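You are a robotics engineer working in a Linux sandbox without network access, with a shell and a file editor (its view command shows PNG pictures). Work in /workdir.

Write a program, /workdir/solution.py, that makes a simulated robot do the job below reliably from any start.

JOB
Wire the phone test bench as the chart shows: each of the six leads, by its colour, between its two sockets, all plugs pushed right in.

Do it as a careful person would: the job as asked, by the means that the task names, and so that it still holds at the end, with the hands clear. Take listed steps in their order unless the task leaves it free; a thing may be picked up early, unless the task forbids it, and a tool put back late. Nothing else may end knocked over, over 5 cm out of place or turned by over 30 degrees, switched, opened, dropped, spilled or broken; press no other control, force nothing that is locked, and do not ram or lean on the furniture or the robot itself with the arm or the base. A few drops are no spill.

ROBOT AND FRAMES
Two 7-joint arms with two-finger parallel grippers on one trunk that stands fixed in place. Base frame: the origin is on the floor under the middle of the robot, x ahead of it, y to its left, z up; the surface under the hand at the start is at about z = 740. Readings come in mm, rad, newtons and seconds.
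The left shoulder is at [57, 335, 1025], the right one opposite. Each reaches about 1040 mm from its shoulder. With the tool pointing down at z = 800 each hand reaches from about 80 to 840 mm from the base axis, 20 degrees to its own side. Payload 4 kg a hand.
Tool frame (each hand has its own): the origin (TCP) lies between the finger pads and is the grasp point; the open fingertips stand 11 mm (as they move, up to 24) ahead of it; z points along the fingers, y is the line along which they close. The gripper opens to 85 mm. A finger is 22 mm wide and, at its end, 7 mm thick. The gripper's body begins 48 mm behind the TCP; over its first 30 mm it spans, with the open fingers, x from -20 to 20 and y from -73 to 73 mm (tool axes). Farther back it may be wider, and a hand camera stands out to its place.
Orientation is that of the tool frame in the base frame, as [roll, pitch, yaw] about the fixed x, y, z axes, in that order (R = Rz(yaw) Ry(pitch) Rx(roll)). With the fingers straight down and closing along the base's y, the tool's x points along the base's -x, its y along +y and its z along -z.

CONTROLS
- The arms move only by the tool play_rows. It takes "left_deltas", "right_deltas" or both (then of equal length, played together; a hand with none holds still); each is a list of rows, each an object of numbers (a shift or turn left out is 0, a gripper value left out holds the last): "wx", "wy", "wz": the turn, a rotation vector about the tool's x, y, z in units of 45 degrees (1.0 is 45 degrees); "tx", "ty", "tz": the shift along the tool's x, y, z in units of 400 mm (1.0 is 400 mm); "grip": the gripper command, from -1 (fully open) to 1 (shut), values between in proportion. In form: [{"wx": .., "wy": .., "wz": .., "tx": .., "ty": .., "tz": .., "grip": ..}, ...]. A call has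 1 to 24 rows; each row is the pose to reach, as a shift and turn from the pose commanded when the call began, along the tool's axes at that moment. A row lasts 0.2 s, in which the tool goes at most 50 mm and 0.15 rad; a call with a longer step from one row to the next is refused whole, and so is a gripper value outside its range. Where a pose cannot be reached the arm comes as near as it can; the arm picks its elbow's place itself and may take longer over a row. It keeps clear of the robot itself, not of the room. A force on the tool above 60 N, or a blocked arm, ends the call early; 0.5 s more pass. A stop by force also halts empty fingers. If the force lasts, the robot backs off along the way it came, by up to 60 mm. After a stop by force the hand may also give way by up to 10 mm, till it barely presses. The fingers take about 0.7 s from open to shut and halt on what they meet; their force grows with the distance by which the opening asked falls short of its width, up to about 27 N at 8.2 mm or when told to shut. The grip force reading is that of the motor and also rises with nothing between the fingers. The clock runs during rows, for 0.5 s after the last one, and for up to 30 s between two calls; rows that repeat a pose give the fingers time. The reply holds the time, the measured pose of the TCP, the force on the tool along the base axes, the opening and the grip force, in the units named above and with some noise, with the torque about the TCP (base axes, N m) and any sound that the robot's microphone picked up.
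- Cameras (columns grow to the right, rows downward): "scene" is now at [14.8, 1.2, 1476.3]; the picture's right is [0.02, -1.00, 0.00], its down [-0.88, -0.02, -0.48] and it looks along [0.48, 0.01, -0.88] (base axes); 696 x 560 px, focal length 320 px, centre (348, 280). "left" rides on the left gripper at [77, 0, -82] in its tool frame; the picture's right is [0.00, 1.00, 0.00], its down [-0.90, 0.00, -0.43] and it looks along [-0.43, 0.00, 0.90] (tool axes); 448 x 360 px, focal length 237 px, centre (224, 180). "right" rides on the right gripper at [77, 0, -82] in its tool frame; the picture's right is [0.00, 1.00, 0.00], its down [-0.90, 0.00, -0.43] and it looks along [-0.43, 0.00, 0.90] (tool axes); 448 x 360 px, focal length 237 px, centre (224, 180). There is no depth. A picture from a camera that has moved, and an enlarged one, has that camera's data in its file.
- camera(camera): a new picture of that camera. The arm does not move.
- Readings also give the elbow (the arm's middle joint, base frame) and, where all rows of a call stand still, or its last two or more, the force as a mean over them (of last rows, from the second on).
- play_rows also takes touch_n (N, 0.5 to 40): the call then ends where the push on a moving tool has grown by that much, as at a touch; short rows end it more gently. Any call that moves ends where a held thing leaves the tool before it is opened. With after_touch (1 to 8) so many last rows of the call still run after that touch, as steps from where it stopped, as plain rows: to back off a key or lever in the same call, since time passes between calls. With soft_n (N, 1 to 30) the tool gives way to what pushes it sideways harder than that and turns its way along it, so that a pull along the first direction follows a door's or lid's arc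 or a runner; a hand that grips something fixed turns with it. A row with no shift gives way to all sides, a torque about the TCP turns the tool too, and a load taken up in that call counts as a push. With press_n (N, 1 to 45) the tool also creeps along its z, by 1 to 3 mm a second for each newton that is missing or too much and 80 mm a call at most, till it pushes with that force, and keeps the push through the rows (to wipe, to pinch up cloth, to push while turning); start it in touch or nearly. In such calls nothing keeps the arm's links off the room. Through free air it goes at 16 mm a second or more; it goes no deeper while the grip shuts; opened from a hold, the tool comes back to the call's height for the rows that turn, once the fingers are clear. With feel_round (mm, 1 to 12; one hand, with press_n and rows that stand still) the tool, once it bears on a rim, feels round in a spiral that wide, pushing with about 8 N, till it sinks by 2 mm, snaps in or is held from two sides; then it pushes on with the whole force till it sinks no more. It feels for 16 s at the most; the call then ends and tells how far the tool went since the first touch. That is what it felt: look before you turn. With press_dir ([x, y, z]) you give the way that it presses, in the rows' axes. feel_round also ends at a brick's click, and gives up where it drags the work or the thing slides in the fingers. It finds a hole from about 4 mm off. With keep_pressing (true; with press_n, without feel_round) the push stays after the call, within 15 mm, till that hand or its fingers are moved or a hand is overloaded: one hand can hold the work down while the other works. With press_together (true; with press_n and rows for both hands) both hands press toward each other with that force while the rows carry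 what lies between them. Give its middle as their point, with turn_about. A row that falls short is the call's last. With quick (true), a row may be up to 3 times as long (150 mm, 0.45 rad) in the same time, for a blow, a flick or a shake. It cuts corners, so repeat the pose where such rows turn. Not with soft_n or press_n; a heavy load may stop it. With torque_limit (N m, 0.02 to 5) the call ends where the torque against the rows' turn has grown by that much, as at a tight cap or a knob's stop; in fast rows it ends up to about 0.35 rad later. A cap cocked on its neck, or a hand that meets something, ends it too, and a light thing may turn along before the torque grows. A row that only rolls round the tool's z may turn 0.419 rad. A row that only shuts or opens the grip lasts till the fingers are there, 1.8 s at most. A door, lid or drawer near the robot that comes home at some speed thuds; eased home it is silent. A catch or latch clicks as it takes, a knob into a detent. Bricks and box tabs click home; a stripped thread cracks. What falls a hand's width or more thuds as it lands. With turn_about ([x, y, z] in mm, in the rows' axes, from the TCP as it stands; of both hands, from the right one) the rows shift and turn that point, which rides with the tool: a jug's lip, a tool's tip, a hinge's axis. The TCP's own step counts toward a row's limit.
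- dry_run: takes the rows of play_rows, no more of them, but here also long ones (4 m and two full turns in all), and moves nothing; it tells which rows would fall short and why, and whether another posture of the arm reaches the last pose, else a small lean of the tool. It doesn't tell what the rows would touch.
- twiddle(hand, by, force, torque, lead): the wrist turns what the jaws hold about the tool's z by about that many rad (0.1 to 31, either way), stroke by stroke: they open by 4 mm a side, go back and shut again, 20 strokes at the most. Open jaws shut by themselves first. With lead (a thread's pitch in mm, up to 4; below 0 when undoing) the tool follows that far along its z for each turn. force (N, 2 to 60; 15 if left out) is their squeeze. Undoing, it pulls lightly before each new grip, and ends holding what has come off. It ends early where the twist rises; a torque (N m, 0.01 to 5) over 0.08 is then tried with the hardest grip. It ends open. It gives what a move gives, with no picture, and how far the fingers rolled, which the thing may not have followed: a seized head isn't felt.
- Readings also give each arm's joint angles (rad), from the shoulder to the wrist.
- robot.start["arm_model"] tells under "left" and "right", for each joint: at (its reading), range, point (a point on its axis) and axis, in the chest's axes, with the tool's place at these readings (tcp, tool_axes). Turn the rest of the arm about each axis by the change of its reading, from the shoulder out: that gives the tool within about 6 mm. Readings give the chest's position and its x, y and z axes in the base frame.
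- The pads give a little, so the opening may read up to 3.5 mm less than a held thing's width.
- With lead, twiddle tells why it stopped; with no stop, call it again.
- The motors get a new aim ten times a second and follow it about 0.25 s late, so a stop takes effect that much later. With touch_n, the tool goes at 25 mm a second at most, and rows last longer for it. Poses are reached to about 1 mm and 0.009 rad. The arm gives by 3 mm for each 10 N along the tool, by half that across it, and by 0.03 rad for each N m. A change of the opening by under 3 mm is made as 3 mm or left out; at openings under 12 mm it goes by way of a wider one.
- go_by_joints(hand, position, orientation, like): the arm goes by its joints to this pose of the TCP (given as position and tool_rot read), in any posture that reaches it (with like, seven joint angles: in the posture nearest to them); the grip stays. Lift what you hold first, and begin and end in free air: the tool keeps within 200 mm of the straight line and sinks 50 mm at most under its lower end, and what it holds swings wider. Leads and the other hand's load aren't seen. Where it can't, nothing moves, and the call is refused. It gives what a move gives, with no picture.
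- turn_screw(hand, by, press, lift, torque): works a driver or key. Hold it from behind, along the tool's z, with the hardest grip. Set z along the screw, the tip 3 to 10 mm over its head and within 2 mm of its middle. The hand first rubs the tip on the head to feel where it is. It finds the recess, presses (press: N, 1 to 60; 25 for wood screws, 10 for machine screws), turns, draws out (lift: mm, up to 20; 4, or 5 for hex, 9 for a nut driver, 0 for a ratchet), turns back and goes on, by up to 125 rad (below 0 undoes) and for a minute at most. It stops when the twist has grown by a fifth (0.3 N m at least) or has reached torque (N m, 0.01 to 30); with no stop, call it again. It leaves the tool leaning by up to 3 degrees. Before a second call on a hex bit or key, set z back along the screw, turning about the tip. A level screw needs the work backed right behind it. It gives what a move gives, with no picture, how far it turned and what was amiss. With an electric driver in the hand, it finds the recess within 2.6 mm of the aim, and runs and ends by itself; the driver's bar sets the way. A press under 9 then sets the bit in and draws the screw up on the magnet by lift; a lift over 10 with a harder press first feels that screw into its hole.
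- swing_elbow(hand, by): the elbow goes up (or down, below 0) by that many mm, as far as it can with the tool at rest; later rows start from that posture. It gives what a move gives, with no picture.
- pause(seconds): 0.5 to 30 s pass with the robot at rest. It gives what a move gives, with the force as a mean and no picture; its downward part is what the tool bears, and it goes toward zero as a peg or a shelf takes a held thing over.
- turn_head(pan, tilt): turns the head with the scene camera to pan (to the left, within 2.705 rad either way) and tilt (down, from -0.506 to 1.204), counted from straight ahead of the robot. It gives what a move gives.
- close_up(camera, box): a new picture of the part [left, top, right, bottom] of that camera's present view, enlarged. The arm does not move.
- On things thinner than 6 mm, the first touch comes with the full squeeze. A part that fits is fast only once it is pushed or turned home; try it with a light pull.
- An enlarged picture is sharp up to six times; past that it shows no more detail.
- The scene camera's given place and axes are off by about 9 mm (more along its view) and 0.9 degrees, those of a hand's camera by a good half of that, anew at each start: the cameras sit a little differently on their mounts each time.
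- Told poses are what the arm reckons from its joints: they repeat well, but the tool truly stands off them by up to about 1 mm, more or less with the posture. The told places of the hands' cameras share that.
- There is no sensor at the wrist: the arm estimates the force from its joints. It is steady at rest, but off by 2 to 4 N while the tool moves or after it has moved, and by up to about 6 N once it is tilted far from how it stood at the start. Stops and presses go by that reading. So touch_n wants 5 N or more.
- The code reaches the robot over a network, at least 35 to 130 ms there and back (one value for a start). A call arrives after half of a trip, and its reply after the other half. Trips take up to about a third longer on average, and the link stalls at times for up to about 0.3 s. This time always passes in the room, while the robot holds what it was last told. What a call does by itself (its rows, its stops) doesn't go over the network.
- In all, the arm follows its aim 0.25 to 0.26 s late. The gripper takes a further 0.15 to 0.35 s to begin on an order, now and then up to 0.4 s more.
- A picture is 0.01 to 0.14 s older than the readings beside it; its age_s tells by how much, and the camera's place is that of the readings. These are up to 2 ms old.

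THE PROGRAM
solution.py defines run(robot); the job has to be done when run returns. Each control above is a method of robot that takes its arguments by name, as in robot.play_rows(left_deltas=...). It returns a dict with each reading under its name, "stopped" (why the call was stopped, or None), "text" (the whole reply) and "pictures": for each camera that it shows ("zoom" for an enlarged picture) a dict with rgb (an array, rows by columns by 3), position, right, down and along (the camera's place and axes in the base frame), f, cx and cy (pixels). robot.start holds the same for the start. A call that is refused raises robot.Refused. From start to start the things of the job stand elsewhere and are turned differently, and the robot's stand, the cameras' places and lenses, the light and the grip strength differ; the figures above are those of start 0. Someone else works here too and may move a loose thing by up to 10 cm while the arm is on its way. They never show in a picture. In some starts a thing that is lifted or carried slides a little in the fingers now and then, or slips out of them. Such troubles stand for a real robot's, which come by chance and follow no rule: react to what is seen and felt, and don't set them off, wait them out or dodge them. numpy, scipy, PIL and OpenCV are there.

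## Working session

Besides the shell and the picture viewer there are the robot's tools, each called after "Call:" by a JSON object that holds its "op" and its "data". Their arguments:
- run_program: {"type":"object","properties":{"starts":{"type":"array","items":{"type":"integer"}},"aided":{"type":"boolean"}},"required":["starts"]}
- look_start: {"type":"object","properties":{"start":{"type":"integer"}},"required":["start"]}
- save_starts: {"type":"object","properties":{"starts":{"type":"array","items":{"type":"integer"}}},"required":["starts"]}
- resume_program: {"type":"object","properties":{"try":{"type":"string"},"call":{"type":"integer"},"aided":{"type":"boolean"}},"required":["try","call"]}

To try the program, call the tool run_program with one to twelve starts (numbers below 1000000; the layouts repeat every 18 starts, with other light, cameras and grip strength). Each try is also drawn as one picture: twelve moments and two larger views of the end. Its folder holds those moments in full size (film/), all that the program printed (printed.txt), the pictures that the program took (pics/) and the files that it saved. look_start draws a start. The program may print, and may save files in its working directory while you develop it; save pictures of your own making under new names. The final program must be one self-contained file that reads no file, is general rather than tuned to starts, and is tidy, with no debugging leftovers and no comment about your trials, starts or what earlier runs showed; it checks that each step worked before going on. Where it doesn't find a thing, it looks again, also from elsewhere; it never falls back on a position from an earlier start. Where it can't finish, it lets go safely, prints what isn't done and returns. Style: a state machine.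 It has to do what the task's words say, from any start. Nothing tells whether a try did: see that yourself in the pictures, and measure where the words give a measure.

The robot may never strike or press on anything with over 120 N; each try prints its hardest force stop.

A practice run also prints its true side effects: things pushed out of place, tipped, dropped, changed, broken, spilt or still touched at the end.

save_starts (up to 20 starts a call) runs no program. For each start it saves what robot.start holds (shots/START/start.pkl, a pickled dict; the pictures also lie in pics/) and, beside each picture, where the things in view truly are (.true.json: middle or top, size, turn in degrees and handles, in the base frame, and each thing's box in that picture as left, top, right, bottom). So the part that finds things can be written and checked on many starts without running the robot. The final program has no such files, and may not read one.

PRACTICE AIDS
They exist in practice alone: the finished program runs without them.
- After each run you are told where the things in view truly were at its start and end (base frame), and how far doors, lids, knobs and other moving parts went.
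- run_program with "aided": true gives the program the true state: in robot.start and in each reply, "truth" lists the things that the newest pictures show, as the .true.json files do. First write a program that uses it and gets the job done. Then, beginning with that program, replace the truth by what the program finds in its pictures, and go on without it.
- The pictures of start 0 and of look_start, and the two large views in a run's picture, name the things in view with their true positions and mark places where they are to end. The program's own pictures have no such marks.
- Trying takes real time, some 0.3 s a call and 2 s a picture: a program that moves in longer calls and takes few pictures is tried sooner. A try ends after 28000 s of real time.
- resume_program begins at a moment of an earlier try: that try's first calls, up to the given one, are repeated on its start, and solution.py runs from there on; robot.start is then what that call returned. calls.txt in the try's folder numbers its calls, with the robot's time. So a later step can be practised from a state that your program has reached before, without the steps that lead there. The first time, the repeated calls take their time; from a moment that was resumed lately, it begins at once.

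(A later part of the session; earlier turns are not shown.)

View /tmp/b1.png

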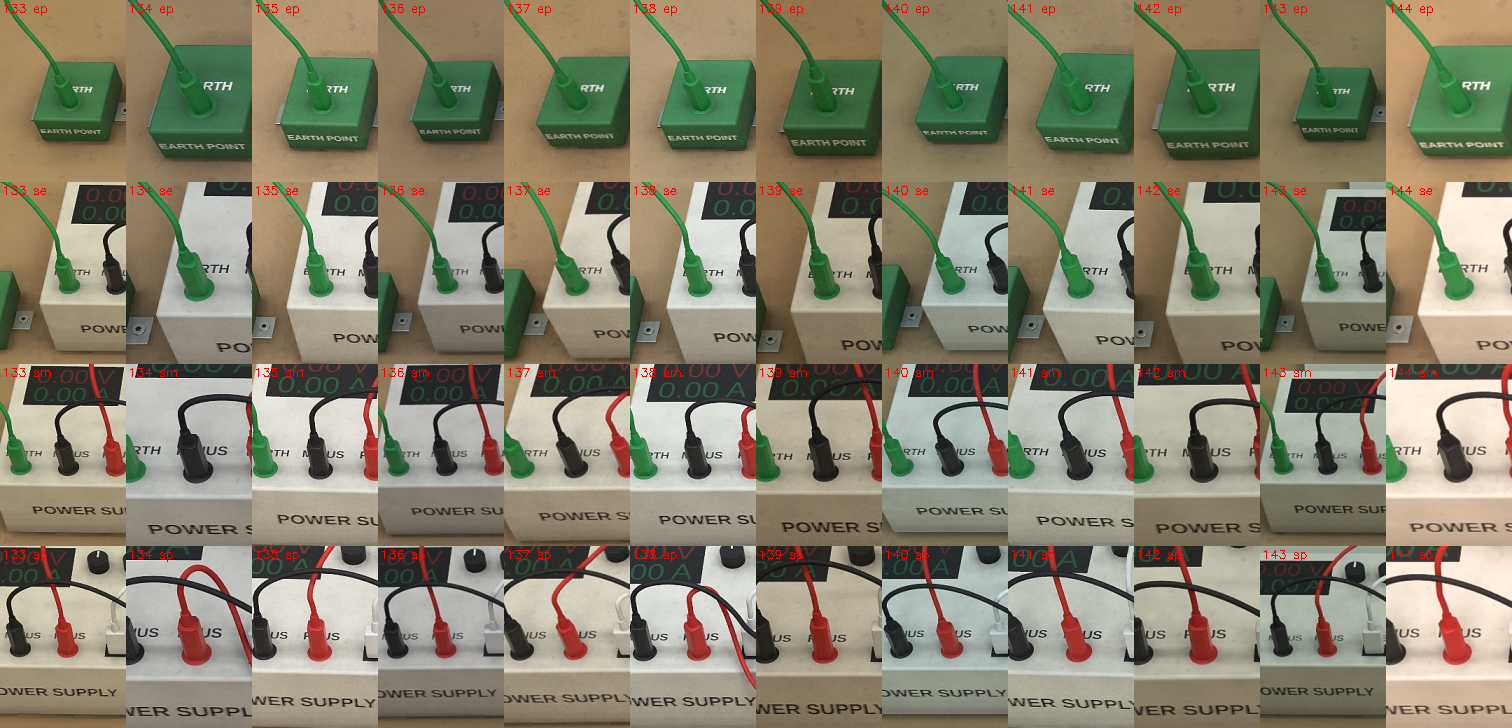

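View /tmp/b2.png

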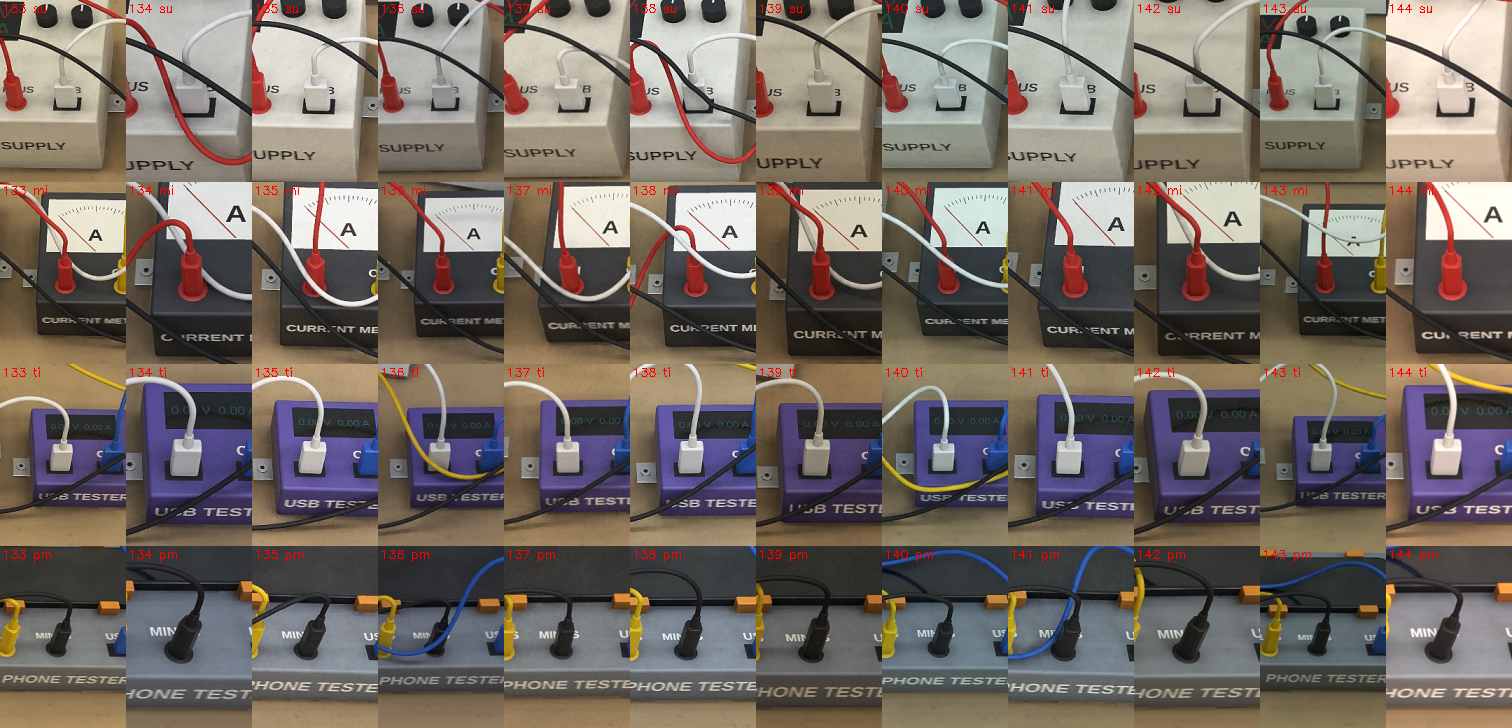

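View /tmp/b3.png

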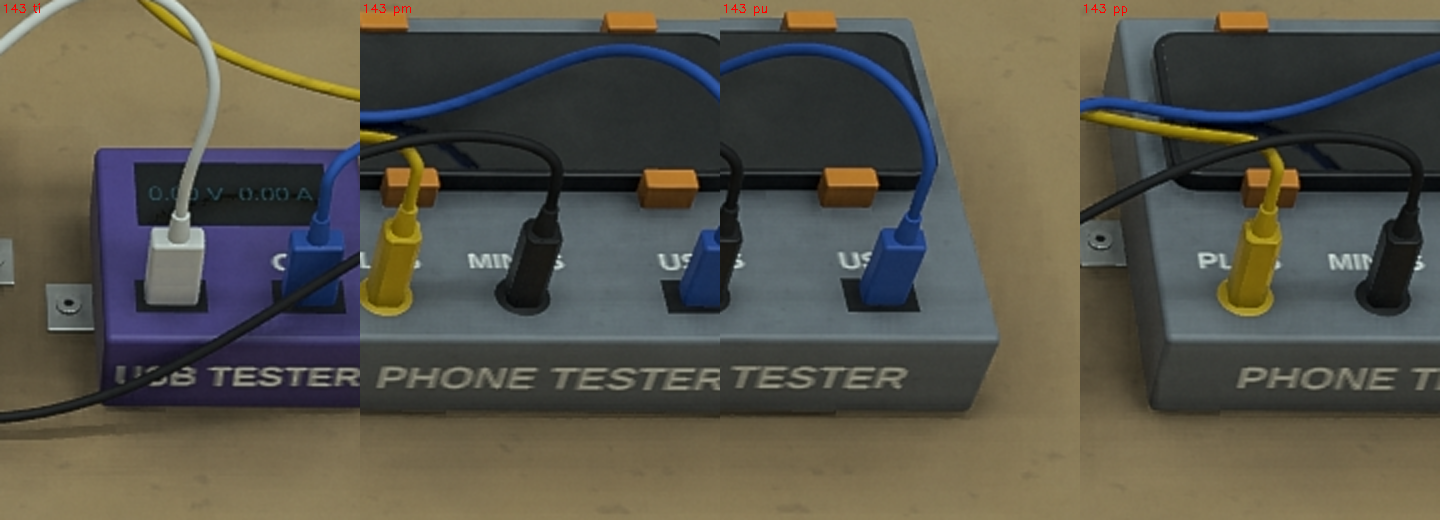

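Call:
{"op": "run_program", "data": {"starts": [145,146,147,148,149,150,151,152,153,154,155,156]}}

```text
start 145: the program ran to its end; ended at 1065 s after 608 calls; force stops 0; side effects: none; picture: runs/036_start145/film.png
truly, at the start (base frame, mm): black lead middle [306.0, -31.0, 742.0]; black plug middle [286.0, 288.0, 745.0], turned 3.0 degrees; black plug middle [322.0, -350.0, 745.0], turned -177.0 degrees; green lead middle [345.0, 117.0, 743.0]; green plug middle [344.0, 266.0, 745.0], turned 0.0 degrees; green plug middle [344.0, -33.0, 745.0], turned 180.0 degrees; white lead middle [460.0, -323.0, 742.0]; white plug middle [454.0, -131.0, 744.0], turned 1.0 degrees; white plug middle [463.0, -515.0, 744.0], turned -179.0 degrees; red lead middle [438.0, 175.0, 743.0]; red plug middle [414.0, 332.0, 745.0], turned 8.0 degrees; red plug middle [461.0, 17.0, 745.0], turned -172.0 degrees; blue lead middle [385.0, -309.0, 742.0]; blue plug middle [381.0, -133.0, 744.0], turned 1.0 degrees; blue plug middle [386.0, -485.0, 744.0], turned -179.0 degrees; yellow lead middle [430.0, -91.0, 742.0]
truly, at the end (base frame, mm): black lead middle [500.0, -126.0, 806.0]; black plug middle [510.0, -365.0, 785.0], turned 90.0 degrees; green lead middle [521.0, 213.0, 871.0]; white lead middle [516.0, -80.0, 822.0]; white plug middle [510.0, 28.0, 817.0], turned 90.0 degrees; white plug middle [510.0, -194.0, 785.0], turned 90.0 degrees; red lead middle [542.0, 10.0, 868.0]; red plug middle [510.0, 69.0, 815.0], turned 90.0 degrees; red plug middle [510.0, -61.0, 797.0], turned 173.0 degrees; blue lead middle [549.0, -333.0, 812.0]; blue plug middle [510.0, -236.0, 785.0], turned 90.0 degrees; blue plug middle [510.0, -419.0, 788.0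], turned 89.0 degrees; yellow lead middle [552.0, -200.0, 828.0]; yellow plug middle [510.0, -109.0, 797.0], turned 89.0 degrees; yellow plug middle [510.0, -323.0, 785.0], turned 140.0 degrees; pillar middle [559.0, 545.0, 824.0], turned -90.0 degrees
All twelve plugs are in.

start 146: the program ran to its end; ended at 1189 s after 681 calls; force stops 0; side effects: none; picture: runs/036_start146/film.png
truly, at the start (base frame, mm): black lead middle [494.0, 33.0, 742.0]; black plug middle [483.0, 352.0, 745.0], turned 2.0 degrees; black plug middle [502.0, -287.0, 745.0], turned -178.0 degrees; green lead middle [579.0, 255.0, 743.0]; green plug middle [580.0, 404.0, 745.0], turned -1.0 degrees; green plug middle [577.0, 106.0, 745.0], turned 179.0 degrees; white lead middle [521.0, -203.0, 742.0]; white plug middle [524.0, -11.0, 744.0], turned -1.0 degrees; white plug middle [514.0, -395.0, 744.0], turned 179.0 degrees; red lead middle [594.0, 172.0, 743.0]; red plug middle [597.0, 331.0, 745.0], turned -1.0 degrees; red plug middle [590.0, 13.0, 745.0], turned 179.0 degrees; blue lead middle [637.0, -240.0, 742.0]; blue plug middle [654.0, -65.0, 744.0], turned -3.0 degrees; blue plug middle [616.0, -413.0, 744.0], turned 174.0 degrees; yellow lead middle [638.0, -89.0, 743.0]
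truly, at the end (base frame, mm): black lead middle [701.0, -73.0, 810.0]; black plug middle [710.0, 157.0, 815.0], turned 135.0 degrees; black plug middle [710.0, -315.0, 785.0], turned 91.0 degrees; green lead middle [733.0, 265.0, 860.0]; green plug middle [710.0, 285.0, 781.0], turned 116.0 degrees; green plug middle [710.0, 195.0, 815.0], turned 115.0 degrees; white lead middle [718.0, -38.0, 827.0]; white plug middle [710.0, 78.0, 817.0], turned 90.0 degrees; white plug middle [710.0, -144.0, 785.0], turned 89.0 degrees; red lead middle [713.0, 64.0, 824.0]; red plug middle [710.0, 119.0, 815.0], turned 115.0 degrees; red plug middle [710.0, -11.0, 797.0], turned 91.0 degrees; blue lead middle [751.0, -274.0, 813.0]; blue plug middle [710.0, -186.0, 785.0], turned 91.0 degrees; blue plug middle [710.0, -369.0, 788.0], turned 93.0 degrees; yellow lead middle [755.0, -165.0, 808.0]
All twelve plugs are in.

start 147: the program ran to its end; ended at 1171 s after 718 calls; force stops 0; side effects: none; picture: runs/036_start147/film.png
truly, at the start (base frame, mm): black lead middle [408.0, -59.0, 743.0]; black plug middle [474.0, 247.0, 745.0], turned -32.0 degrees; black plug middle [392.0, -377.0, 745.0], turned 178.0 degrees; green lead middle [414.0, 234.0, 743.0]; green plug middle [394.0, 382.0, 745.0], turned 7.0 degrees; green plug middle [432.0, 86.0, 745.0], turned -173.0 degrees; white lead middle [437.0, -273.0, 742.0]; white plug middle [431.0, -82.0, 744.0], turned 2.0 degrees; white plug middle [441.0, -466.0, 744.0], turned -179.0 degrees; red lead middle [520.0, 68.0, 744.0]; red plug middle [481.0, 220.0, 745.0], turned -1.0 degrees; red plug middle [579.0, -79.0, 745.0], turned -162.0 degrees; blue lead middle [511.0, -181.0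, 742.0]; blue plug middle [498.0, -5.0, 744.0], turned 4.0 degrees; blue plug middle [514.0, -357.0, 744.0], turned -180.0 degrees; yellow lead middle [542.0, -48.0, 742.0]
truly, at the end (base frame, mm): black lead middle [600.0, -78.0, 806.0]; black plug middle [610.0, 157.0, 815.0], turned 90.0 degrees; green lead middle [625.0, 261.0, 871.0]; green plug middle [610.0, 285.0, 781.0], turned 91.0 degrees; green plug middle [610.0, 195.0, 815.0], turned 90.0 degrees; white lead middle [646.0, -39.0, 868.0]; white plug middle [610.0, 78.0, 817.0], turned 90.0 degrees; white plug middle [610.0, -144.0, 785.0], turned 90.0 degrees; red lead middle [645.0, 45.0, 866.0]; red plug middle [610.0, 119.0, 815.0], turned 90.0 degrees; red plug middle [610.0, -11.0, 797.0], turned 135.0 degrees; blue lead middle [622.0, -269.0, 868.0]; blue plug middle [610.0, -186.0, 785.0], turned 89.0 degrees; blue plug middle [609.0, -369.0, 788.0], turned 88.0 degrees; yellow lead middle [637.0, -196.0, 869.0]; yellow plug middle [610.0, -59.0, 797.0], turned 87.0 degrees
All twelve plugs are in.

start 148: the program ran to its end; ended at 1069 s after 606 calls; force stops 0; side effects: none; picture: runs/036_start148/film.png
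truly, at the start (base frame, mm): black lead middle [367.0, -35.0, 743.0]; black plug middle [354.0, 284.0, 745.0], turned -2.0 degrees; black plug middle [378.0, -355.0, 745.0], turned -178.0 degrees; green lead middle [367.0, 194.0, 743.0]; green plug middle [396.0, 341.0, 745.0], turned -11.0 degrees; green plug middle [337.0, 48.0, 745.0], turned 170.0 degrees; white lead middle [400.0, -238.0, 742.0]; white plug middle [394.0, -46.0, 744.0], turned 1.0 degrees; white plug middle [403.0, -430.0, 744.0], turned -179.0 degrees; red lead middle [485.0, 191.0, 743.0]; red plug middle [521.0, 346.0, 745.0], turned -13.0 degrees; red plug middle [447.0, 36.0, 745.0], turned 167.0 degrees; blue lead middle [473.0, -308.0, 742.0]; blue plug middle [436.0, -135.0, 744.0], turned 12.0 degrees; blue plug middle [507.0, -480.0, 744.0], turned -168.0 degrees; yellow lead middle [494.0, -32.0, 742.0]
truly, at the end (base frame, mm): black lead middle [549.0, -127.0, 806.0]; black plug middle [560.0, 107.0, 815.0], turned 90.0 degrees; black plug middle [560.0, -365.0, 785.0], turned 115.0 degrees; green lead middle [578.0, 210.0, 870.0]; green plug middle [560.0, 235.0, 781.0], turned 115.0 degrees; green plug middle [560.0, 145.0, 815.0], turned 91.0 degrees; white lead middle [568.0, -86.0, 827.0]; white plug middle [560.0, 28.0, 817.0], turned 90.0 degrees; white plug middle [561.0, -194.0, 785.0], turned 89.0 degrees; red lead middle [560.0, 10.0, 821.0]; red plug middle [560.0, 69.0, 815.0], turned 90.0 degrees; red plug middle [560.0, -61.0, 797.0], turned 91.0 degrees; blue lead middle [603.0, -327.0, 809.0]; blue plug middle [560.0, -236.0, 785.0], turned 89.0 degrees; blue plug middle [560.0, -419.0, 788.0], turned 88.0 degrees; yellow lead middle [604.0, -202.0, 830.0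]
All twelve plugs are in.

start 149: the program ran to its end; ended at 1262 s after 756 calls; force stops 0; side effects: none; picture: runs/036_start149/film.png
truly, at the start (base frame, mm): black lead middle [311.0, -94.0, 742.0]; black plug middle [359.0, 217.0, 746.0], turned -30.0 degrees; black plug middle [296.0, -413.0, 745.0], turned 179.0 degrees; green lead middle [326.0, 225.0, 743.0]; green plug middle [326.0, 375.0, 745.0], turned -1.0 degrees; green plug middle [313.0, 78.0, 749.0], turned 168.0 degrees; white lead middle [348.0, -237.0, 742.0]; white plug middle [338.0, -45.0, 744.0], turned -2.0 degrees; white plug middle [371.0, -427.0, 744.0], turned -172.0 degrees; red lead middle [357.0, 150.0, 743.0]; red plug middle [309.0, 302.0, 746.0], turned 17.0 degrees; red plug middle [405.0, -2.0, 745.0], turned -163.0 degrees; blue lead middle [454.0, -226.0, 742.0]; blue plug middle [460.0, -49.0, 744.0], turned -2.0 degrees; blue plug middle [445.0, -401.0, 744.0], turned 178.0 degrees; yellow lead middle [420.0, 36.0, 742.0]
truly, at the end (base frame, mm): black lead middle [501.0, -78.0, 806.0]; black plug middle [510.0, 157.0, 815.0], turned 90.0 degrees; black plug middle [510.0, -315.0, 785.0], turned 46.0 degrees; green lead middle [515.0, 261.0, 874.0]; green plug middle [510.0, 285.0, 781.0], turned 40.0 degrees; green plug middle [510.0, 195.0, 815.0], turned 115.0 degrees; white lead middle [551.0, -39.0, 861.0]; white plug middle [510.0, 79.0, 817.0], turned 89.0 degrees; white plug middle [509.0, -144.0, 786.0], turned 89.0 degrees; red lead middle [518.0, 71.0, 828.0]; red plug middle [510.0, 119.0, 815.0], turned 90.0 degrees; red plug middle [510.0, -11.0, 797.0], turned 178.0 degrees; blue lead middle [551.0, -286.0,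 824.0]; blue plug middle [510.0, -186.0, 785.0], turned 89.0 degrees; blue plug middle [510.0, -369.0, 788.0], turned 89.0 degrees; yellow lead middle [558.0, -153.0, 835.0]
the blue plug lies awkwardly
All twelve plugs are in.

start 150: the program ran to its end; ended at 1147 s after 636 calls; force stops 0; side effects: none; picture: runs/036_start150/film.png
truly, at the start (base frame, mm): black lead middle [363.0, -82.0, 742.0]; black plug middle [352.0, 237.0, 745.0], turned 2.0 degrees; black plug middle [371.0, -402.0, 745.0], turned -178.0 degrees; green lead middle [410.0, 195.0, 743.0]; green plug middle [395.0, 343.0, 745.0], turned 5.0 degrees; green plug middle [423.0, 45.0, 745.0], turned -175.0 degrees; white lead middle [491.0, -320.0, 742.0]; white plug middle [514.0, -130.0, 744.0], turned -7.0 degrees; white plug middle [466.0, -511.0, 744.0], turned 173.0 degrees; red lead middle [478.0, 170.0, 743.0]; red plug middle [484.0, 329.0, 745.0], turned -3.0 degrees; red plug middle [469.0, 10.0, 745.0], turned 177.0 degrees; blue lead middle [438.0, -276.0, 742.0]; blue plug middle [437.0, -99.0, 744.0], turned 0.0 degrees; blue plug middle [437.0, -451.0, 744.0], turned -180.0 degrees; yellow lead middle [498.0, 7.0, 742.0]
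truly, at the end (base frame, mm): black lead middle [550.0, -127.0, 807.0]; black plug middle [560.0, 107.0, 815.0], turned 90.0 degrees; black plug middle [560.0, -365.0, 785.0], turned 44.0 degrees; green lead middle [575.0, 210.0, 871.0]; green plug middle [560.0, 235.0, 781.0], turned 115.0 degrees; green plug middle [560.0, 145.0, 815.0], turned 91.0 degrees; white lead middle [574.0, -87.0, 831.0]; white plug middle [560.0, 28.0, 817.0], turned 91.0 degrees; white plug middle [560.0, -194.0, 785.0], turned 91.0 degrees; red lead middle [592.0, 13.0, 871.0]; red plug middle [560.0, 69.0, 815.0], turned 90.0 degrees; red plug middle [560.0, -61.0, 797.0], turned 178.0 degrees; blue lead middle [585.0, -326.0, 864.0]; blue plug middle [560.0, -236.0, 785.0], turned 90.0 degrees; blue plug middle [560.0, -419.0, 788.0], turned 89.0 degrees; yellow lead middle [606.0, -203.0, 822.0]
All twelve plugs are in.

start 151: the program ran to its end; ended at 1089 s after 610 calls; force stops 0; side effects: none; picture: runs/036_start151/film.png
truly, at the start (base frame, mm): black lead middle [380.0, -36.0, 742.0]; black plug middle [377.0, 284.0, 745.0], turned 0.0 degrees; black plug middle [381.0, -355.0, 745.0], turned -180.0 degrees; green lead middle [444.0, 254.0, 743.0]; green plug middle [459.0, 402.0, 745.0], turned -6.0 degrees; green plug middle [428.0, 105.0, 745.0], turned 174.0 degrees; white lead middle [521.0, -215.0, 742.0]; white plug middle [527.0, -24.0, 744.0], turned 5.0 degrees; white plug middle [492.0, -405.0, 744.0], turned 169.0 degrees; red lead middle [541.0, 298.0, 743.0]; red plug middle [573.0, 454.0, 745.0], turned -12.0 degrees; red plug middle [506.0, 142.0, 745.0], turned 168.0 degrees; blue lead middle [470.0, -88.0, 742.0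]; blue plug middle [465.0, 89.0, 744.0], turned 1.0 degrees; blue plug middle [473.0, -264.0, 744.0], turned -179.0 degrees; yellow lead middle [567.0, -54.0, 742.0]
truly, at the end (base frame, mm): black lead middle [600.0, -29.0, 806.0]; black plug middle [610.0, 207.0, 815.0], turned 89.0 degrees; black plug middle [610.0, -265.0, 785.0], turned 46.0 degrees; green lead middle [626.0, 310.0, 870.0]; green plug middle [610.0, 335.0, 781.0], turned 90.0 degrees; green plug middle [610.0, 245.0, 815.0], turned 90.0 degrees; white lead middle [622.0, 19.0, 838.0]; white plug middle [610.0, 128.0, 817.0], turned 90.0 degrees; white plug middle [610.0, -94.0, 785.0], turned 90.0 degrees; red lead middle [637.0, 118.0, 869.0]; red plug middle [610.0, 169.0, 815.0], turned 65.0 degrees; red plug middle [610.0, 39.0, 797.0], turned 90.0 degrees; blue lead middle [630.0, -224.0, 867.0]; blue plug middle [610.0, -136.0, 785.0], turned 89.0 degrees; blue plug middle [610.0, -319.0, 788.0], turned 88.0 degrees; yellow lead middle [653.0, -100.0, 836.0]
All twelve plugs are in.

start 152: the program ran to its end; ended at 973 s after 600 calls; force stops 0; side effects: none; picture: runs/036_start152/film.png
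truly, at the start (base frame, mm): black lead middle [342.0, -43.0, 742.0]; black plug middle [368.0, 275.0, 745.0], turned -5.0 degrees; black plug middle [312.0, -361.0, 745.0], turned 175.0 degrees; green lead middle [321.0, 272.0, 743.0]; green plug middle [309.0, 421.0, 745.0], turned 4.0 degrees; green plug middle [331.0, 122.0, 745.0], turned -176.0 degrees; white lead middle [383.0, -177.0, 743.0]; white plug middle [360.0, 13.0, 744.0], turned 7.0 degrees; white plug middle [423.0, -364.0, 744.0], turned -159.0 degrees; red lead middle [404.0, 289.0, 743.0]; red plug middle [428.0, 446.0, 745.0], turned -9.0 degrees; red plug middle [378.0, 132.0, 745.0], turned 171.0 degrees; blue lead middle [396.0, -258.0, 742.0]; blue plug middle [392.0, -85.0, 744.0], turned 13.0 degrees; blue plug middle [391.0, -432.0, 744.0], turned -177.0 degrees; yellow lead middle [417.0, -25.0, 742.0]
truly, at the end (base frame, mm): black lead middle [500.0, -28.0, 806.0]; black plug middle [510.0, 207.0, 815.0], turned 91.0 degrees; black plug middle [510.0, -265.0, 785.0], turned 46.0 degrees; green lead middle [526.0, 310.0, 871.0]; green plug middle [510.0, 335.0, 781.0], turned 41.0 degrees; green plug middle [510.0, 245.0, 815.0], turned 91.0 degrees; white lead middle [518.0, 17.0, 829.0]; white plug middle [509.0, 128.0, 817.0], turned 90.0 degrees; white plug middle [509.0, -94.0, 785.0], turned 90.0 degrees; red lead middle [510.0, 111.0, 822.0]; red plug middle [510.0, 169.0, 815.0], turned 89.0 degrees; red plug middle [510.0, 39.0, 797.0], turned 92.0 degrees; blue lead middle [554.0, -233.0, 826.0]; blue plug middle [510.0, -136.0, 785.0], turned 90.0 degrees; blue plug middle [511.0, -319.0, 788.0], turned 91.0 degrees; yellow lead middle [556.0, -102.0, 842.0]
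All twelve plugs are in.

start 153: the program ran to its end; ended at 1029 s after 611 calls; force stops 0; side effects: none; picture: runs/036_start153/film.png
truly, at the start (base frame, mm): black lead middle [421.0, -8.0, 742.0]; black plug middle [405.0, 311.0, 745.0], turned 3.0 degrees; black plug middle [434.0, -327.0, 745.0], turned -177.0 degrees; green lead middle [455.0, 187.0, 743.0]; green plug middle [461.0, 336.0, 745.0], turned -2.0 degrees; green plug middle [448.0, 37.0, 745.0], turned 178.0 degrees; white lead middle [449.0, -256.0, 742.0]; white plug middle [445.0, -64.0, 744.0], turned 1.0 degrees; white plug middle [450.0, -448.0, 744.0], turned -179.0 degrees; red lead middle [541.0, 123.0, 743.0]; red plug middle [525.0, 282.0, 745.0], turned 6.0 degrees; red plug middle [556.0, -35.0, 745.0], turned -175.0 degrees; blue lead middle [491.0, -298.0, 742.0]; blue plug middle [498.0, -121.0, 744.0], turned -2.0 degrees; blue plug middle [483.0, -474.0, 744.0], turned 178.0 degrees; yellow lead middle [546.0, -57.0, 744.0]
truly, at the end (base frame, mm): black lead middle [601.0, -73.0, 810.0]; black plug middle [610.0, 157.0, 815.0], turned 134.0 degrees; black plug middle [610.0, -315.0, 785.0], turned 90.0 degrees; green lead middle [626.0, 261.0, 870.0]; green plug middle [610.0, 285.0, 781.0], turned 90.0 degrees; green plug middle [610.0, 195.0, 815.0], turned 90.0 degrees; white lead middle [613.0, -44.0, 839.0]; white plug middle [610.0, 78.0, 817.0], turned 90.0 degrees; white plug middle [610.0, -144.0, 785.0], turned 89.0 degrees; red lead middle [643.0, 48.0, 870.0]; red plug middle [610.0, 119.0, 815.0], turned 90.0 degrees; red plug middle [610.0, -11.0, 797.0], turned 135.0 degrees; blue lead middle [645.0, -275.0, 849.0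]; blue plug middle [610.0, -186.0, 785.0], turned 90.0 degrees; blue plug middle [611.0, -369.0, 788.0], turned 89.0 degrees; yellow lead middle [655.0, -154.0, 837.0]
All twelve plugs are in.

start 154: the program ran to its end; ended at 1132 s after 612 calls; force stops 0; side effects: none; picture: runs/036_start154/film.png
truly, at the start (base frame, mm): black lead middle [528.0, 23.0, 743.0]; black plug middle [524.0, 341.0, 745.0], turned -5.0 degrees; black plug middle [510.0, -294.0, 746.0], turned 177.0 degrees; green lead middle [410.0, 240.0, 743.0]; green plug middle [433.0, 388.0, 745.0], turned -9.0 degrees; green plug middle [385.0, 93.0, 745.0], turned 171.0 degrees; white lead middle [448.0, -94.0, 742.0]; white plug middle [469.0, 97.0, 744.0], turned -6.0 degrees; white plug middle [425.0, -285.0, 744.0], turned 174.0 degrees; red lead middle [536.0, 243.0, 744.0]; red plug middle [565.0, 400.0, 745.0], turned -10.0 degrees; red plug middle [499.0, 88.0, 746.0], turned 166.0 degrees; blue lead middle [524.0, -250.0, 742.0]; blue plug middle [480.0, -78.0, 744.0], turned 9.0 degrees; blue plug middle [566.0, -421.0, 744.0], turned -166.0 degrees; yellow lead middle [567.0, -65.0, 742.0]
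truly, at the end (base frame, mm): black lead middle [599.0, -25.0, 803.0]; black plug middle [610.0, 207.0, 815.0], turned 90.0 degrees; black plug middle [610.0, -265.0, 785.0], turned 90.0 degrees; green lead middle [625.0, 311.0, 871.0]; green plug middle [610.0, 335.0, 781.0], turned 65.0 degrees; green plug middle [610.0, 245.0, 815.0], turned 91.0 degrees; white lead middle [618.0, 13.0, 830.0]; white plug middle [610.0, 128.0, 817.0], turned 89.0 degrees; white plug middle [610.0, -94.0, 785.0], turned 89.0 degrees; red lead middle [611.0, 109.0, 821.0]; red plug middle [610.0, 169.0, 815.0], turned 90.0 degrees; red plug middle [610.0, 39.0, 797.0], turned 90.0 degrees; blue lead middle [626.0, -233.0, 867.0]; blue plug middle [610.0, -136.0, 785.0], turned 91.0 degrees; blue plug middle [610.0, -319.0, 788.0], turned 88.0 degrees; yellow lead middle [654.0, -100.0, 815.0]
All twelve plugs are in.

start 155: the program ran to its end; ended at 1071 s after 614 calls; force stops 0; side effects: none; picture: runs/036_start155/film.png
truly, at the start (base frame, mm): black lead middle [337.0, 104.0, 742.0]; black plug middle [327.0, 424.0, 745.0], turned 1.0 degrees; black plug middle [343.0, -215.0, 745.0], turned -179.0 degrees; green lead middle [397.0, 381.0, 743.0]; green plug middle [378.0, 529.0, 745.0], turned 7.0 degrees; green plug middle [414.0, 232.0, 745.0], turned -173.0 degrees; white lead middle [474.0, -119.0, 742.0]; white plug middle [411.0, 62.0, 744.0], turned 18.0 degrees; white plug middle [531.0, -301.0, 744.0], turned -165.0 degrees; red lead middle [507.0, 278.0, 743.0]; red plug middle [503.0, 438.0, 745.0], turned 1.0 degrees; red plug middle [508.0, 119.0, 745.0], turned -179.0 degrees; blue lead middle [443.0, -155.0, 743.0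]; blue plug middle [465.0, 16.0, 744.0], turned -4.0 degrees; blue plug middle [468.0, -321.0, 744.0], turned -151.0 degrees; yellow lead middle [489.0, 146.0, 742.0]
truly, at the end (base frame, mm): black lead middle [552.0, 77.0, 809.0]; black plug middle [560.0, 307.0, 815.0], turned 135.0 degrees; black plug middle [560.0, -165.0, 785.0], turned 90.0 degrees; green lead middle [581.0, 407.0, 869.0]; green plug middle [560.0, 435.0, 781.0], turned 65.0 degrees; green plug middle [560.0, 345.0, 815.0], turned 65.0 degrees; white lead middle [566.0, 120.0, 822.0]; white plug middle [560.0, 228.0, 817.0], turned 90.0 degrees; white plug middle [560.0, 6.0, 785.0], turned 90.0 degrees; red lead middle [586.0, 188.0, 874.0]; red plug middle [560.0, 269.0, 815.0], turned 41.0 degrees; red plug middle [560.0, 139.0, 797.0], turned 136.0 degrees; blue lead middle [595.0, -125.0, 849.0]; blue plug middle [560.0, -36.0, 785.0], turned 90.0 degrees; blue plug middle [560.0, -219.0, 788.0], turned 89.0 degrees; yellow lead middle [606.0, -5.0, 836.0]
All twelve plugs are in.

start 156: the program ran to its end; ended at 1211 s after 720 calls; force stops 1, the hardest at 60 N; side effects: none; picture: runs/036_start156/film.png
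truly, at the start (base frame, mm): black lead middle [559.0, -112.0, 742.0]; black plug middle [518.0, 204.0, 745.0], turned 8.0 degrees; black plug middle [595.0, -430.0, 745.0], turned -173.0 degrees; green lead middle [485.0, 247.0, 743.0]; green plug middle [491.0, 396.0, 745.0], turned -3.0 degrees; green plug middle [477.0, 97.0, 745.0], turned 177.0 degrees; white lead middle [440.0, -134.0, 742.0]; white plug middle [426.0, 58.0, 744.0], turned 4.0 degrees; white plug middle [452.0, -326.0, 744.0], turned -176.0 degrees; red lead middle [563.0, 279.0, 743.0]; red plug middle [564.0, 439.0, 745.0], turned -1.0 degrees; red plug middle [560.0, 120.0, 745.0], turned 179.0 degrees; blue lead middle [543.0, -123.0, 742.0]; blue plug middle [533.0, 53.0, 744.0], turned 3.0 degrees; blue plug middle [549.0, -299.0, 744.0], turned -177.0 degrees; yellow lead middle [592.0, 65.0, 742.0]
truly, at the end (base frame, mm): black lead middle [651.0, -27.0, 812.0]; black plug middle [660.0, 207.0, 815.0], turned 90.0 degrees; black plug middle [660.0, -265.0, 785.0], turned 90.0 degrees; green lead middle [674.0, 310.0, 872.0]; green plug middle [660.0, 335.0, 781.0], turned 65.0 degrees; green plug middle [660.0, 245.0, 815.0], turned 90.0 degrees; white lead middle [664.0, 12.0, 826.0]; white plug middle [660.0, 128.0, 817.0], turned 90.0 degrees; white plug middle [660.0, -94.0, 785.0], turned 90.0 degrees; red lead middle [693.0, 113.0, 867.0]; red plug middle [660.0, 169.0, 815.0], turned 40.0 degrees; red plug middle [660.0, 39.0, 797.0], turned 90.0 degrees; blue lead middle [685.0, -226.0, 864.0]; blue plug middle [660.0, -136.0, 785.0], turned 90.0 degrees; blue plug middle [660.0, -319.0, 788.0], turned 89.0 degrees; yellow lead middle [705.0, -105.0, 836.0]
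something is in the fingers' way
the blue plug does not meet its socket
All twelve plugs are in.
```

```bash
cd /workdir/dev; python3 fin.py 036 ep,se,sm,sp && cp /tmp/a.png /tmp/b1.png; python3 fin.py 036 su,mi,ti,pm && cp /tmp/a.png /tmp/b2.png; python3 fin.py 036 mo,pp,pu,to && cp /tmp/a.png /tmp/b3.png; python3 fin.py 036 ti 148,149,150,152,153 1.7 && cp /tmp/a.png /tmp/b4.png; grep -n -i -E "stop|force" ../runs/036_start156/calls.txt | head; head -5 ../runs/036_start156/calls.txt
```

```text
1 4.8 s go_by_joints
2 8.8 s go_by_joints
3 9.9 s turn_head
4 10.0 s camera
5 10.1 s close_up
```

View /tmp/b1.png

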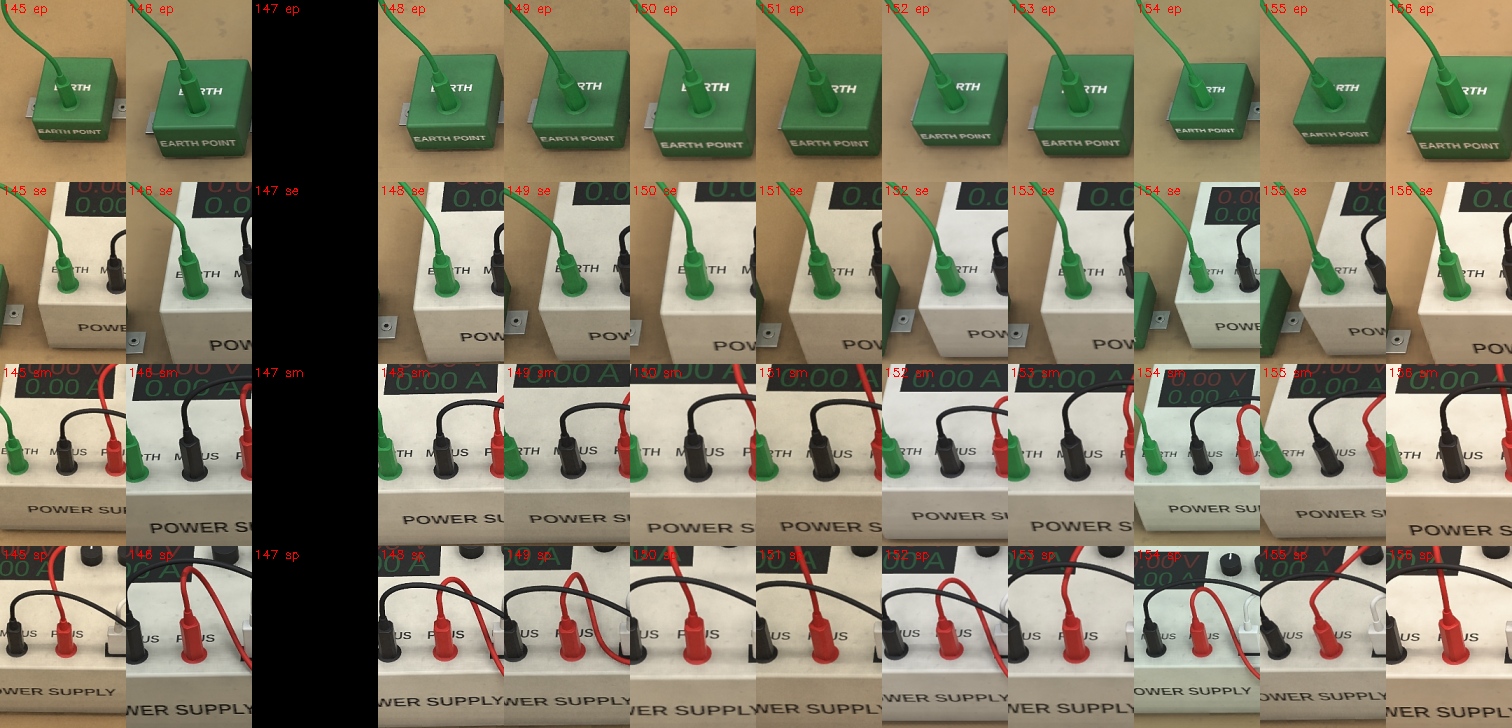

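View /tmp/b2.png

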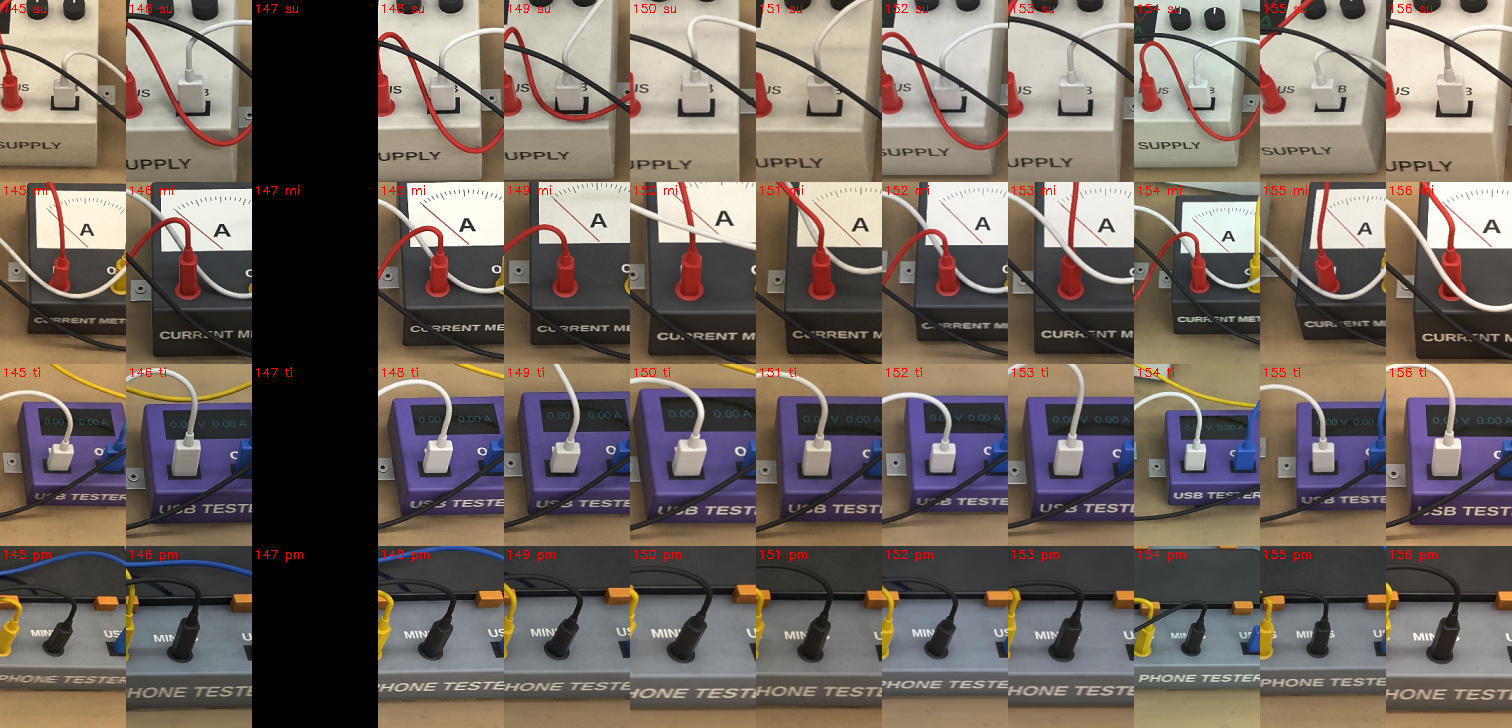

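View /tmp/b3.png

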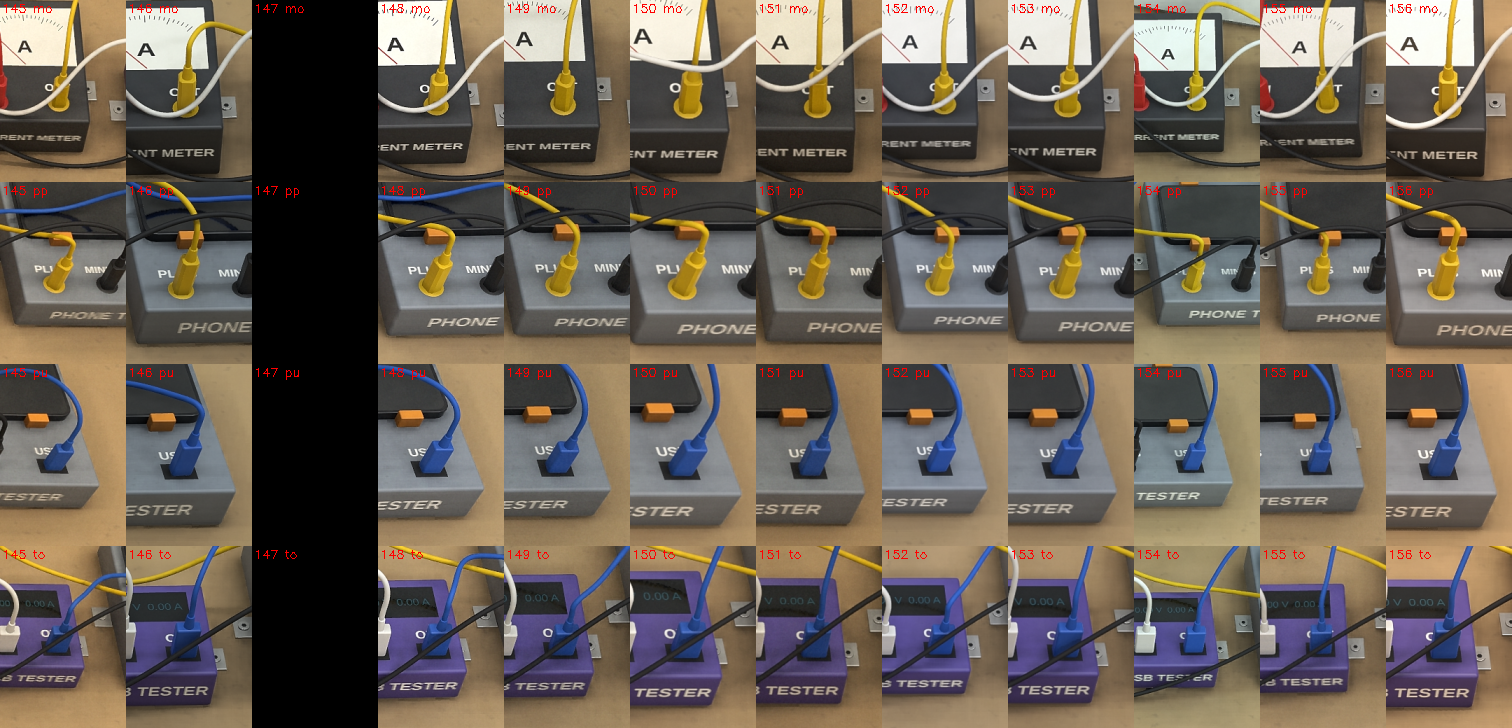

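View /tmp/b4.png

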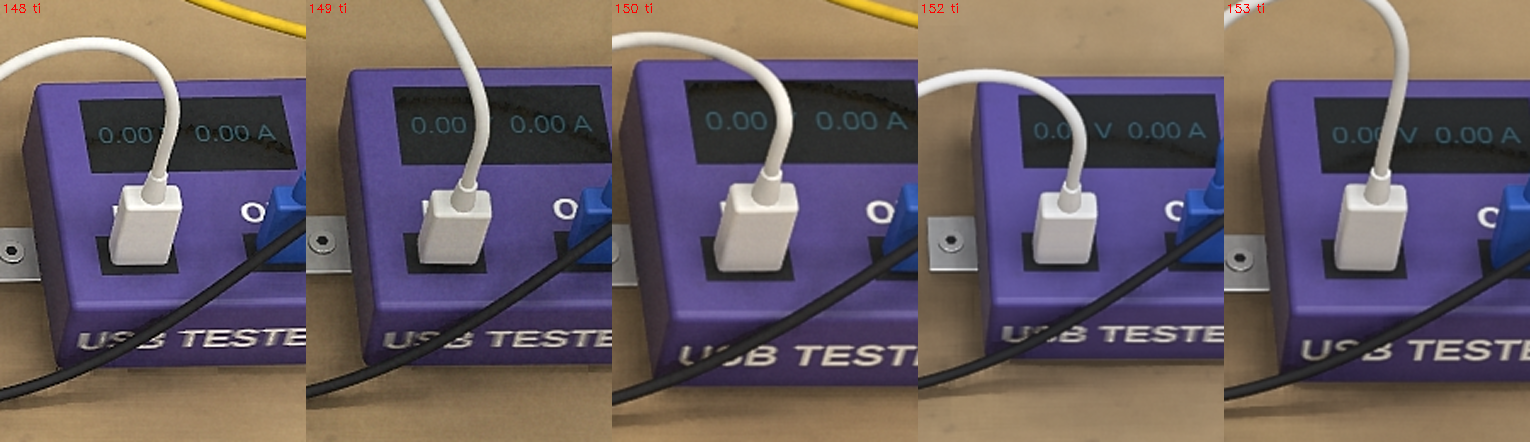

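```bash
cd /workdir/runs/036_start147; cat printed.txt; tail -130 calls.txt | awk '{printf "%s:%s:%s ", $1,$2,$4} END{print ""}'; ls pics/*.png | tail -60 | xargs -n1 basename | tr '\n' ' '; echo; cat ../../dev/pf.py; grep -n "does not meet\|fingers' way" /workdir/solution.py
```

```text
All twelve plugs are in.
589:988.0:play_rows 590:990.1:play_rows 591:990.2:close_up 592:990.3:close_up 593:991.2:play_rows 594:993.2:play_rows 595:994.5:play_rows 596:995.9:play_rows 597:996.8:play_rows 598:998.0:play_rows 599:999.9:play_rows 600:1001.2:play_rows 601:1002.6:play_rows 602:1004.1:play_rows 603:1005.1:play_rows 604:1006.0:play_rows 605:1007.0:play_rows 606:1007.9:play_rows 607:1008.8:play_rows 608:1010.6:play_rows 609:1010.6:close_up 610:1013.4:play_rows 611:1015.0:play_rows 612:1018.1:play_rows 613:1019.7:play_rows 614:1020.6:play_rows 615:1021.5:play_rows 616:1022.5:play_rows 617:1023.4:play_rows 618:1025.0:play_rows 619:1025.0:close_up 620:1026.4:play_rows 621:1028.9:play_rows 622:1033.0:play_rows 623:1038.7:go_by_joints 624:1038.7:camera 625:1038.8:close_up 626:1038.9:close_up 627:1039.0:close_up 628:1052.2:go_by_joints 629:1053.2:go_by_joints 630:1054.5:play_rows 631:1054.6:close_up 632:1056.5:play_rows 633:1056.6:close_up 634:1057.9:play_rows 635:1060.2:play_rows 636:1060.2:close_up 637:1062.2:play_rows 638:1063.4:play_rows 639:1066.3:play_rows 640:1066.4:close_up 641:1069.0:play_rows 642:1071.6:play_rows 643:1073.7:play_rows 644:1073.7:close_up 645:1073.8:close_up 646:1074.8:play_rows 647:1076.7:play_rows 648:1078.0:play_rows 649:1079.4:play_rows 650:1080.3:play_rows 651:1081.5:play_rows 652:1083.4:play_rows 653:1084.8:play_rows 654:1086.5:play_rows 655:1087.5:play_rows 656:1088.4:play_rows 657:1089.4:play_rows 658:1090.3:play_rows 659:1091.2:play_rows 660:1092.2:play_rows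 661:1093.9:play_rows 662:1094.0:close_up 663:1096.6:play_rows 664:1098.1:play_rows 665:1099.1:play_rows 666:1100.0:play_rows 667:1101.0:play_rows 668:1101.9:play_rows 669:1102.9:play_rows 670:1104.4:play_rows 671:1104.4:close_up 672:1105.7:play_rows 673:1108.1:play_rows 674:1112.3:play_rows 675:1124.3:go_by_joints 676:1124.4:camera 677:1124.4:close_up 678:1124.7:close_up 679:1124.9:close_up 680:1125.2:close_up 681:1125.5:close_up 682:1125.7:close_up 683:1125.9:close_up 684:1126.2:close_up 685:1132.3:go_by_joints 686:1134.4:go_by_joints 687:1135.6:play_rows 688:1141.8:play_rows 689:1142.6:play_rows 690:1143.7:play_rows 691:1143.8:close_up 692:1145.3:play_rows 693:1146.3:play_rows 694:1147.2:play_rows 695:1148.2:play_rows 696:1149.1:play_rows 697:1150.1:play_rows 698:1151.0:play_rows 699:1151.9:play_rows 700:1153.7:play_rows 701:1153.7:close_up 702:1155.1:play_rows 703:1157.7:play_rows 704:1161.8:play_rows 705:1165.3:go_by_joints 706:1168.8:go_by_joints 707:1168.9:camera 708:1168.9:close_up 709:1169.1:close_up 710:1169.4:close_up 711:1169.6:close_up 712:1169.8:close_up 713:1170.1:close_up 714:1170.3:close_up 715:1170.6:close_up 716:1170.8:close_up 717:1171.0:close_up 718:1171.3:close_up 
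558_zoom.png 564_scene.png 565_zoom.png 566_zoom.png 567_zoom.png 571_zoom.png 573_zoom.png 576_zoom.png 580_zoom.png 584_zoom.png 585_zoom.png 601_zoom.png 605_zoom.png 618_scene.png 619_zoom.png 620_zoom.png 621_zoom.png 625_zoom.png 627_zoom.png 630_zoom.png 634_zoom.png 638_zoom.png 639_zoom.png 657_zoom.png 667_zoom.png 672_scene.png 673_zoom.png 674_zoom.png 675_zoom.png 679_zoom.png 681_zoom.png 684_zoom.png 688_zoom.png 692_zoom.png 693_zoom.png 711_zoom.png 720_zoom.png 725_scene.png 726_zoom.png 727_zoom.png 728_zoom.png 729_zoom.png 730_zoom.png 731_zoom.png 732_zoom.png 733_zoom.png 740_zoom.png 750_zoom.png 756_scene.png 757_zoom.png 758_zoom.png 759_zoom.png 760_zoom.png 761_zoom.png 762_zoom.png 763_zoom.png 764_zoom.png 765_zoom.png 766_zoom.png 767_zoom.png 
import sys,glob,re,cv2,numpy as np
# python3 pf.py run n n+k ... : montage from a run's pics folder
d='/workdir/runs/'+sys.argv[1]
F=sorted(glob.glob(d+'/pics/*.png'),key=lambda f:int(f.split('/')[-1].split('_')[0]))
N=[int(f.split('/')[-1].split('_')[0]) for f in F]
ims=[]
for a in sys.argv[2:]:
    i,k=(map(int,a.split('+')) if '+' in a else (int(a),1))
    j=next(j for j,n in enumerate(N) if n>=i)
    for f,n in zip(F[j:j+k],N[j:j+k]):
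        im=cv2.imread(f)
        if im.shape[1]==448: im=im[::-1,::-1]
        im=cv2.resize(im,(380,306),interpolation=cv2.INTER_AREA).copy(); cv2.putText(im,str(n),(3,14),0,0.5,(255,0,255)); ims.append(im)
while len(ims)%4: ims.append(ims[0]*0)
cv2.imwrite('/tmp/a.png',np.vstack([np.hstack(ims[i:i+4]) for i in range(0,len(ims),4)]))
1340:            raise Trouble("something is in the fingers' way")
1483:            raise Trouble(f"the {self.plug.colour} plug does not meet its socket")
```

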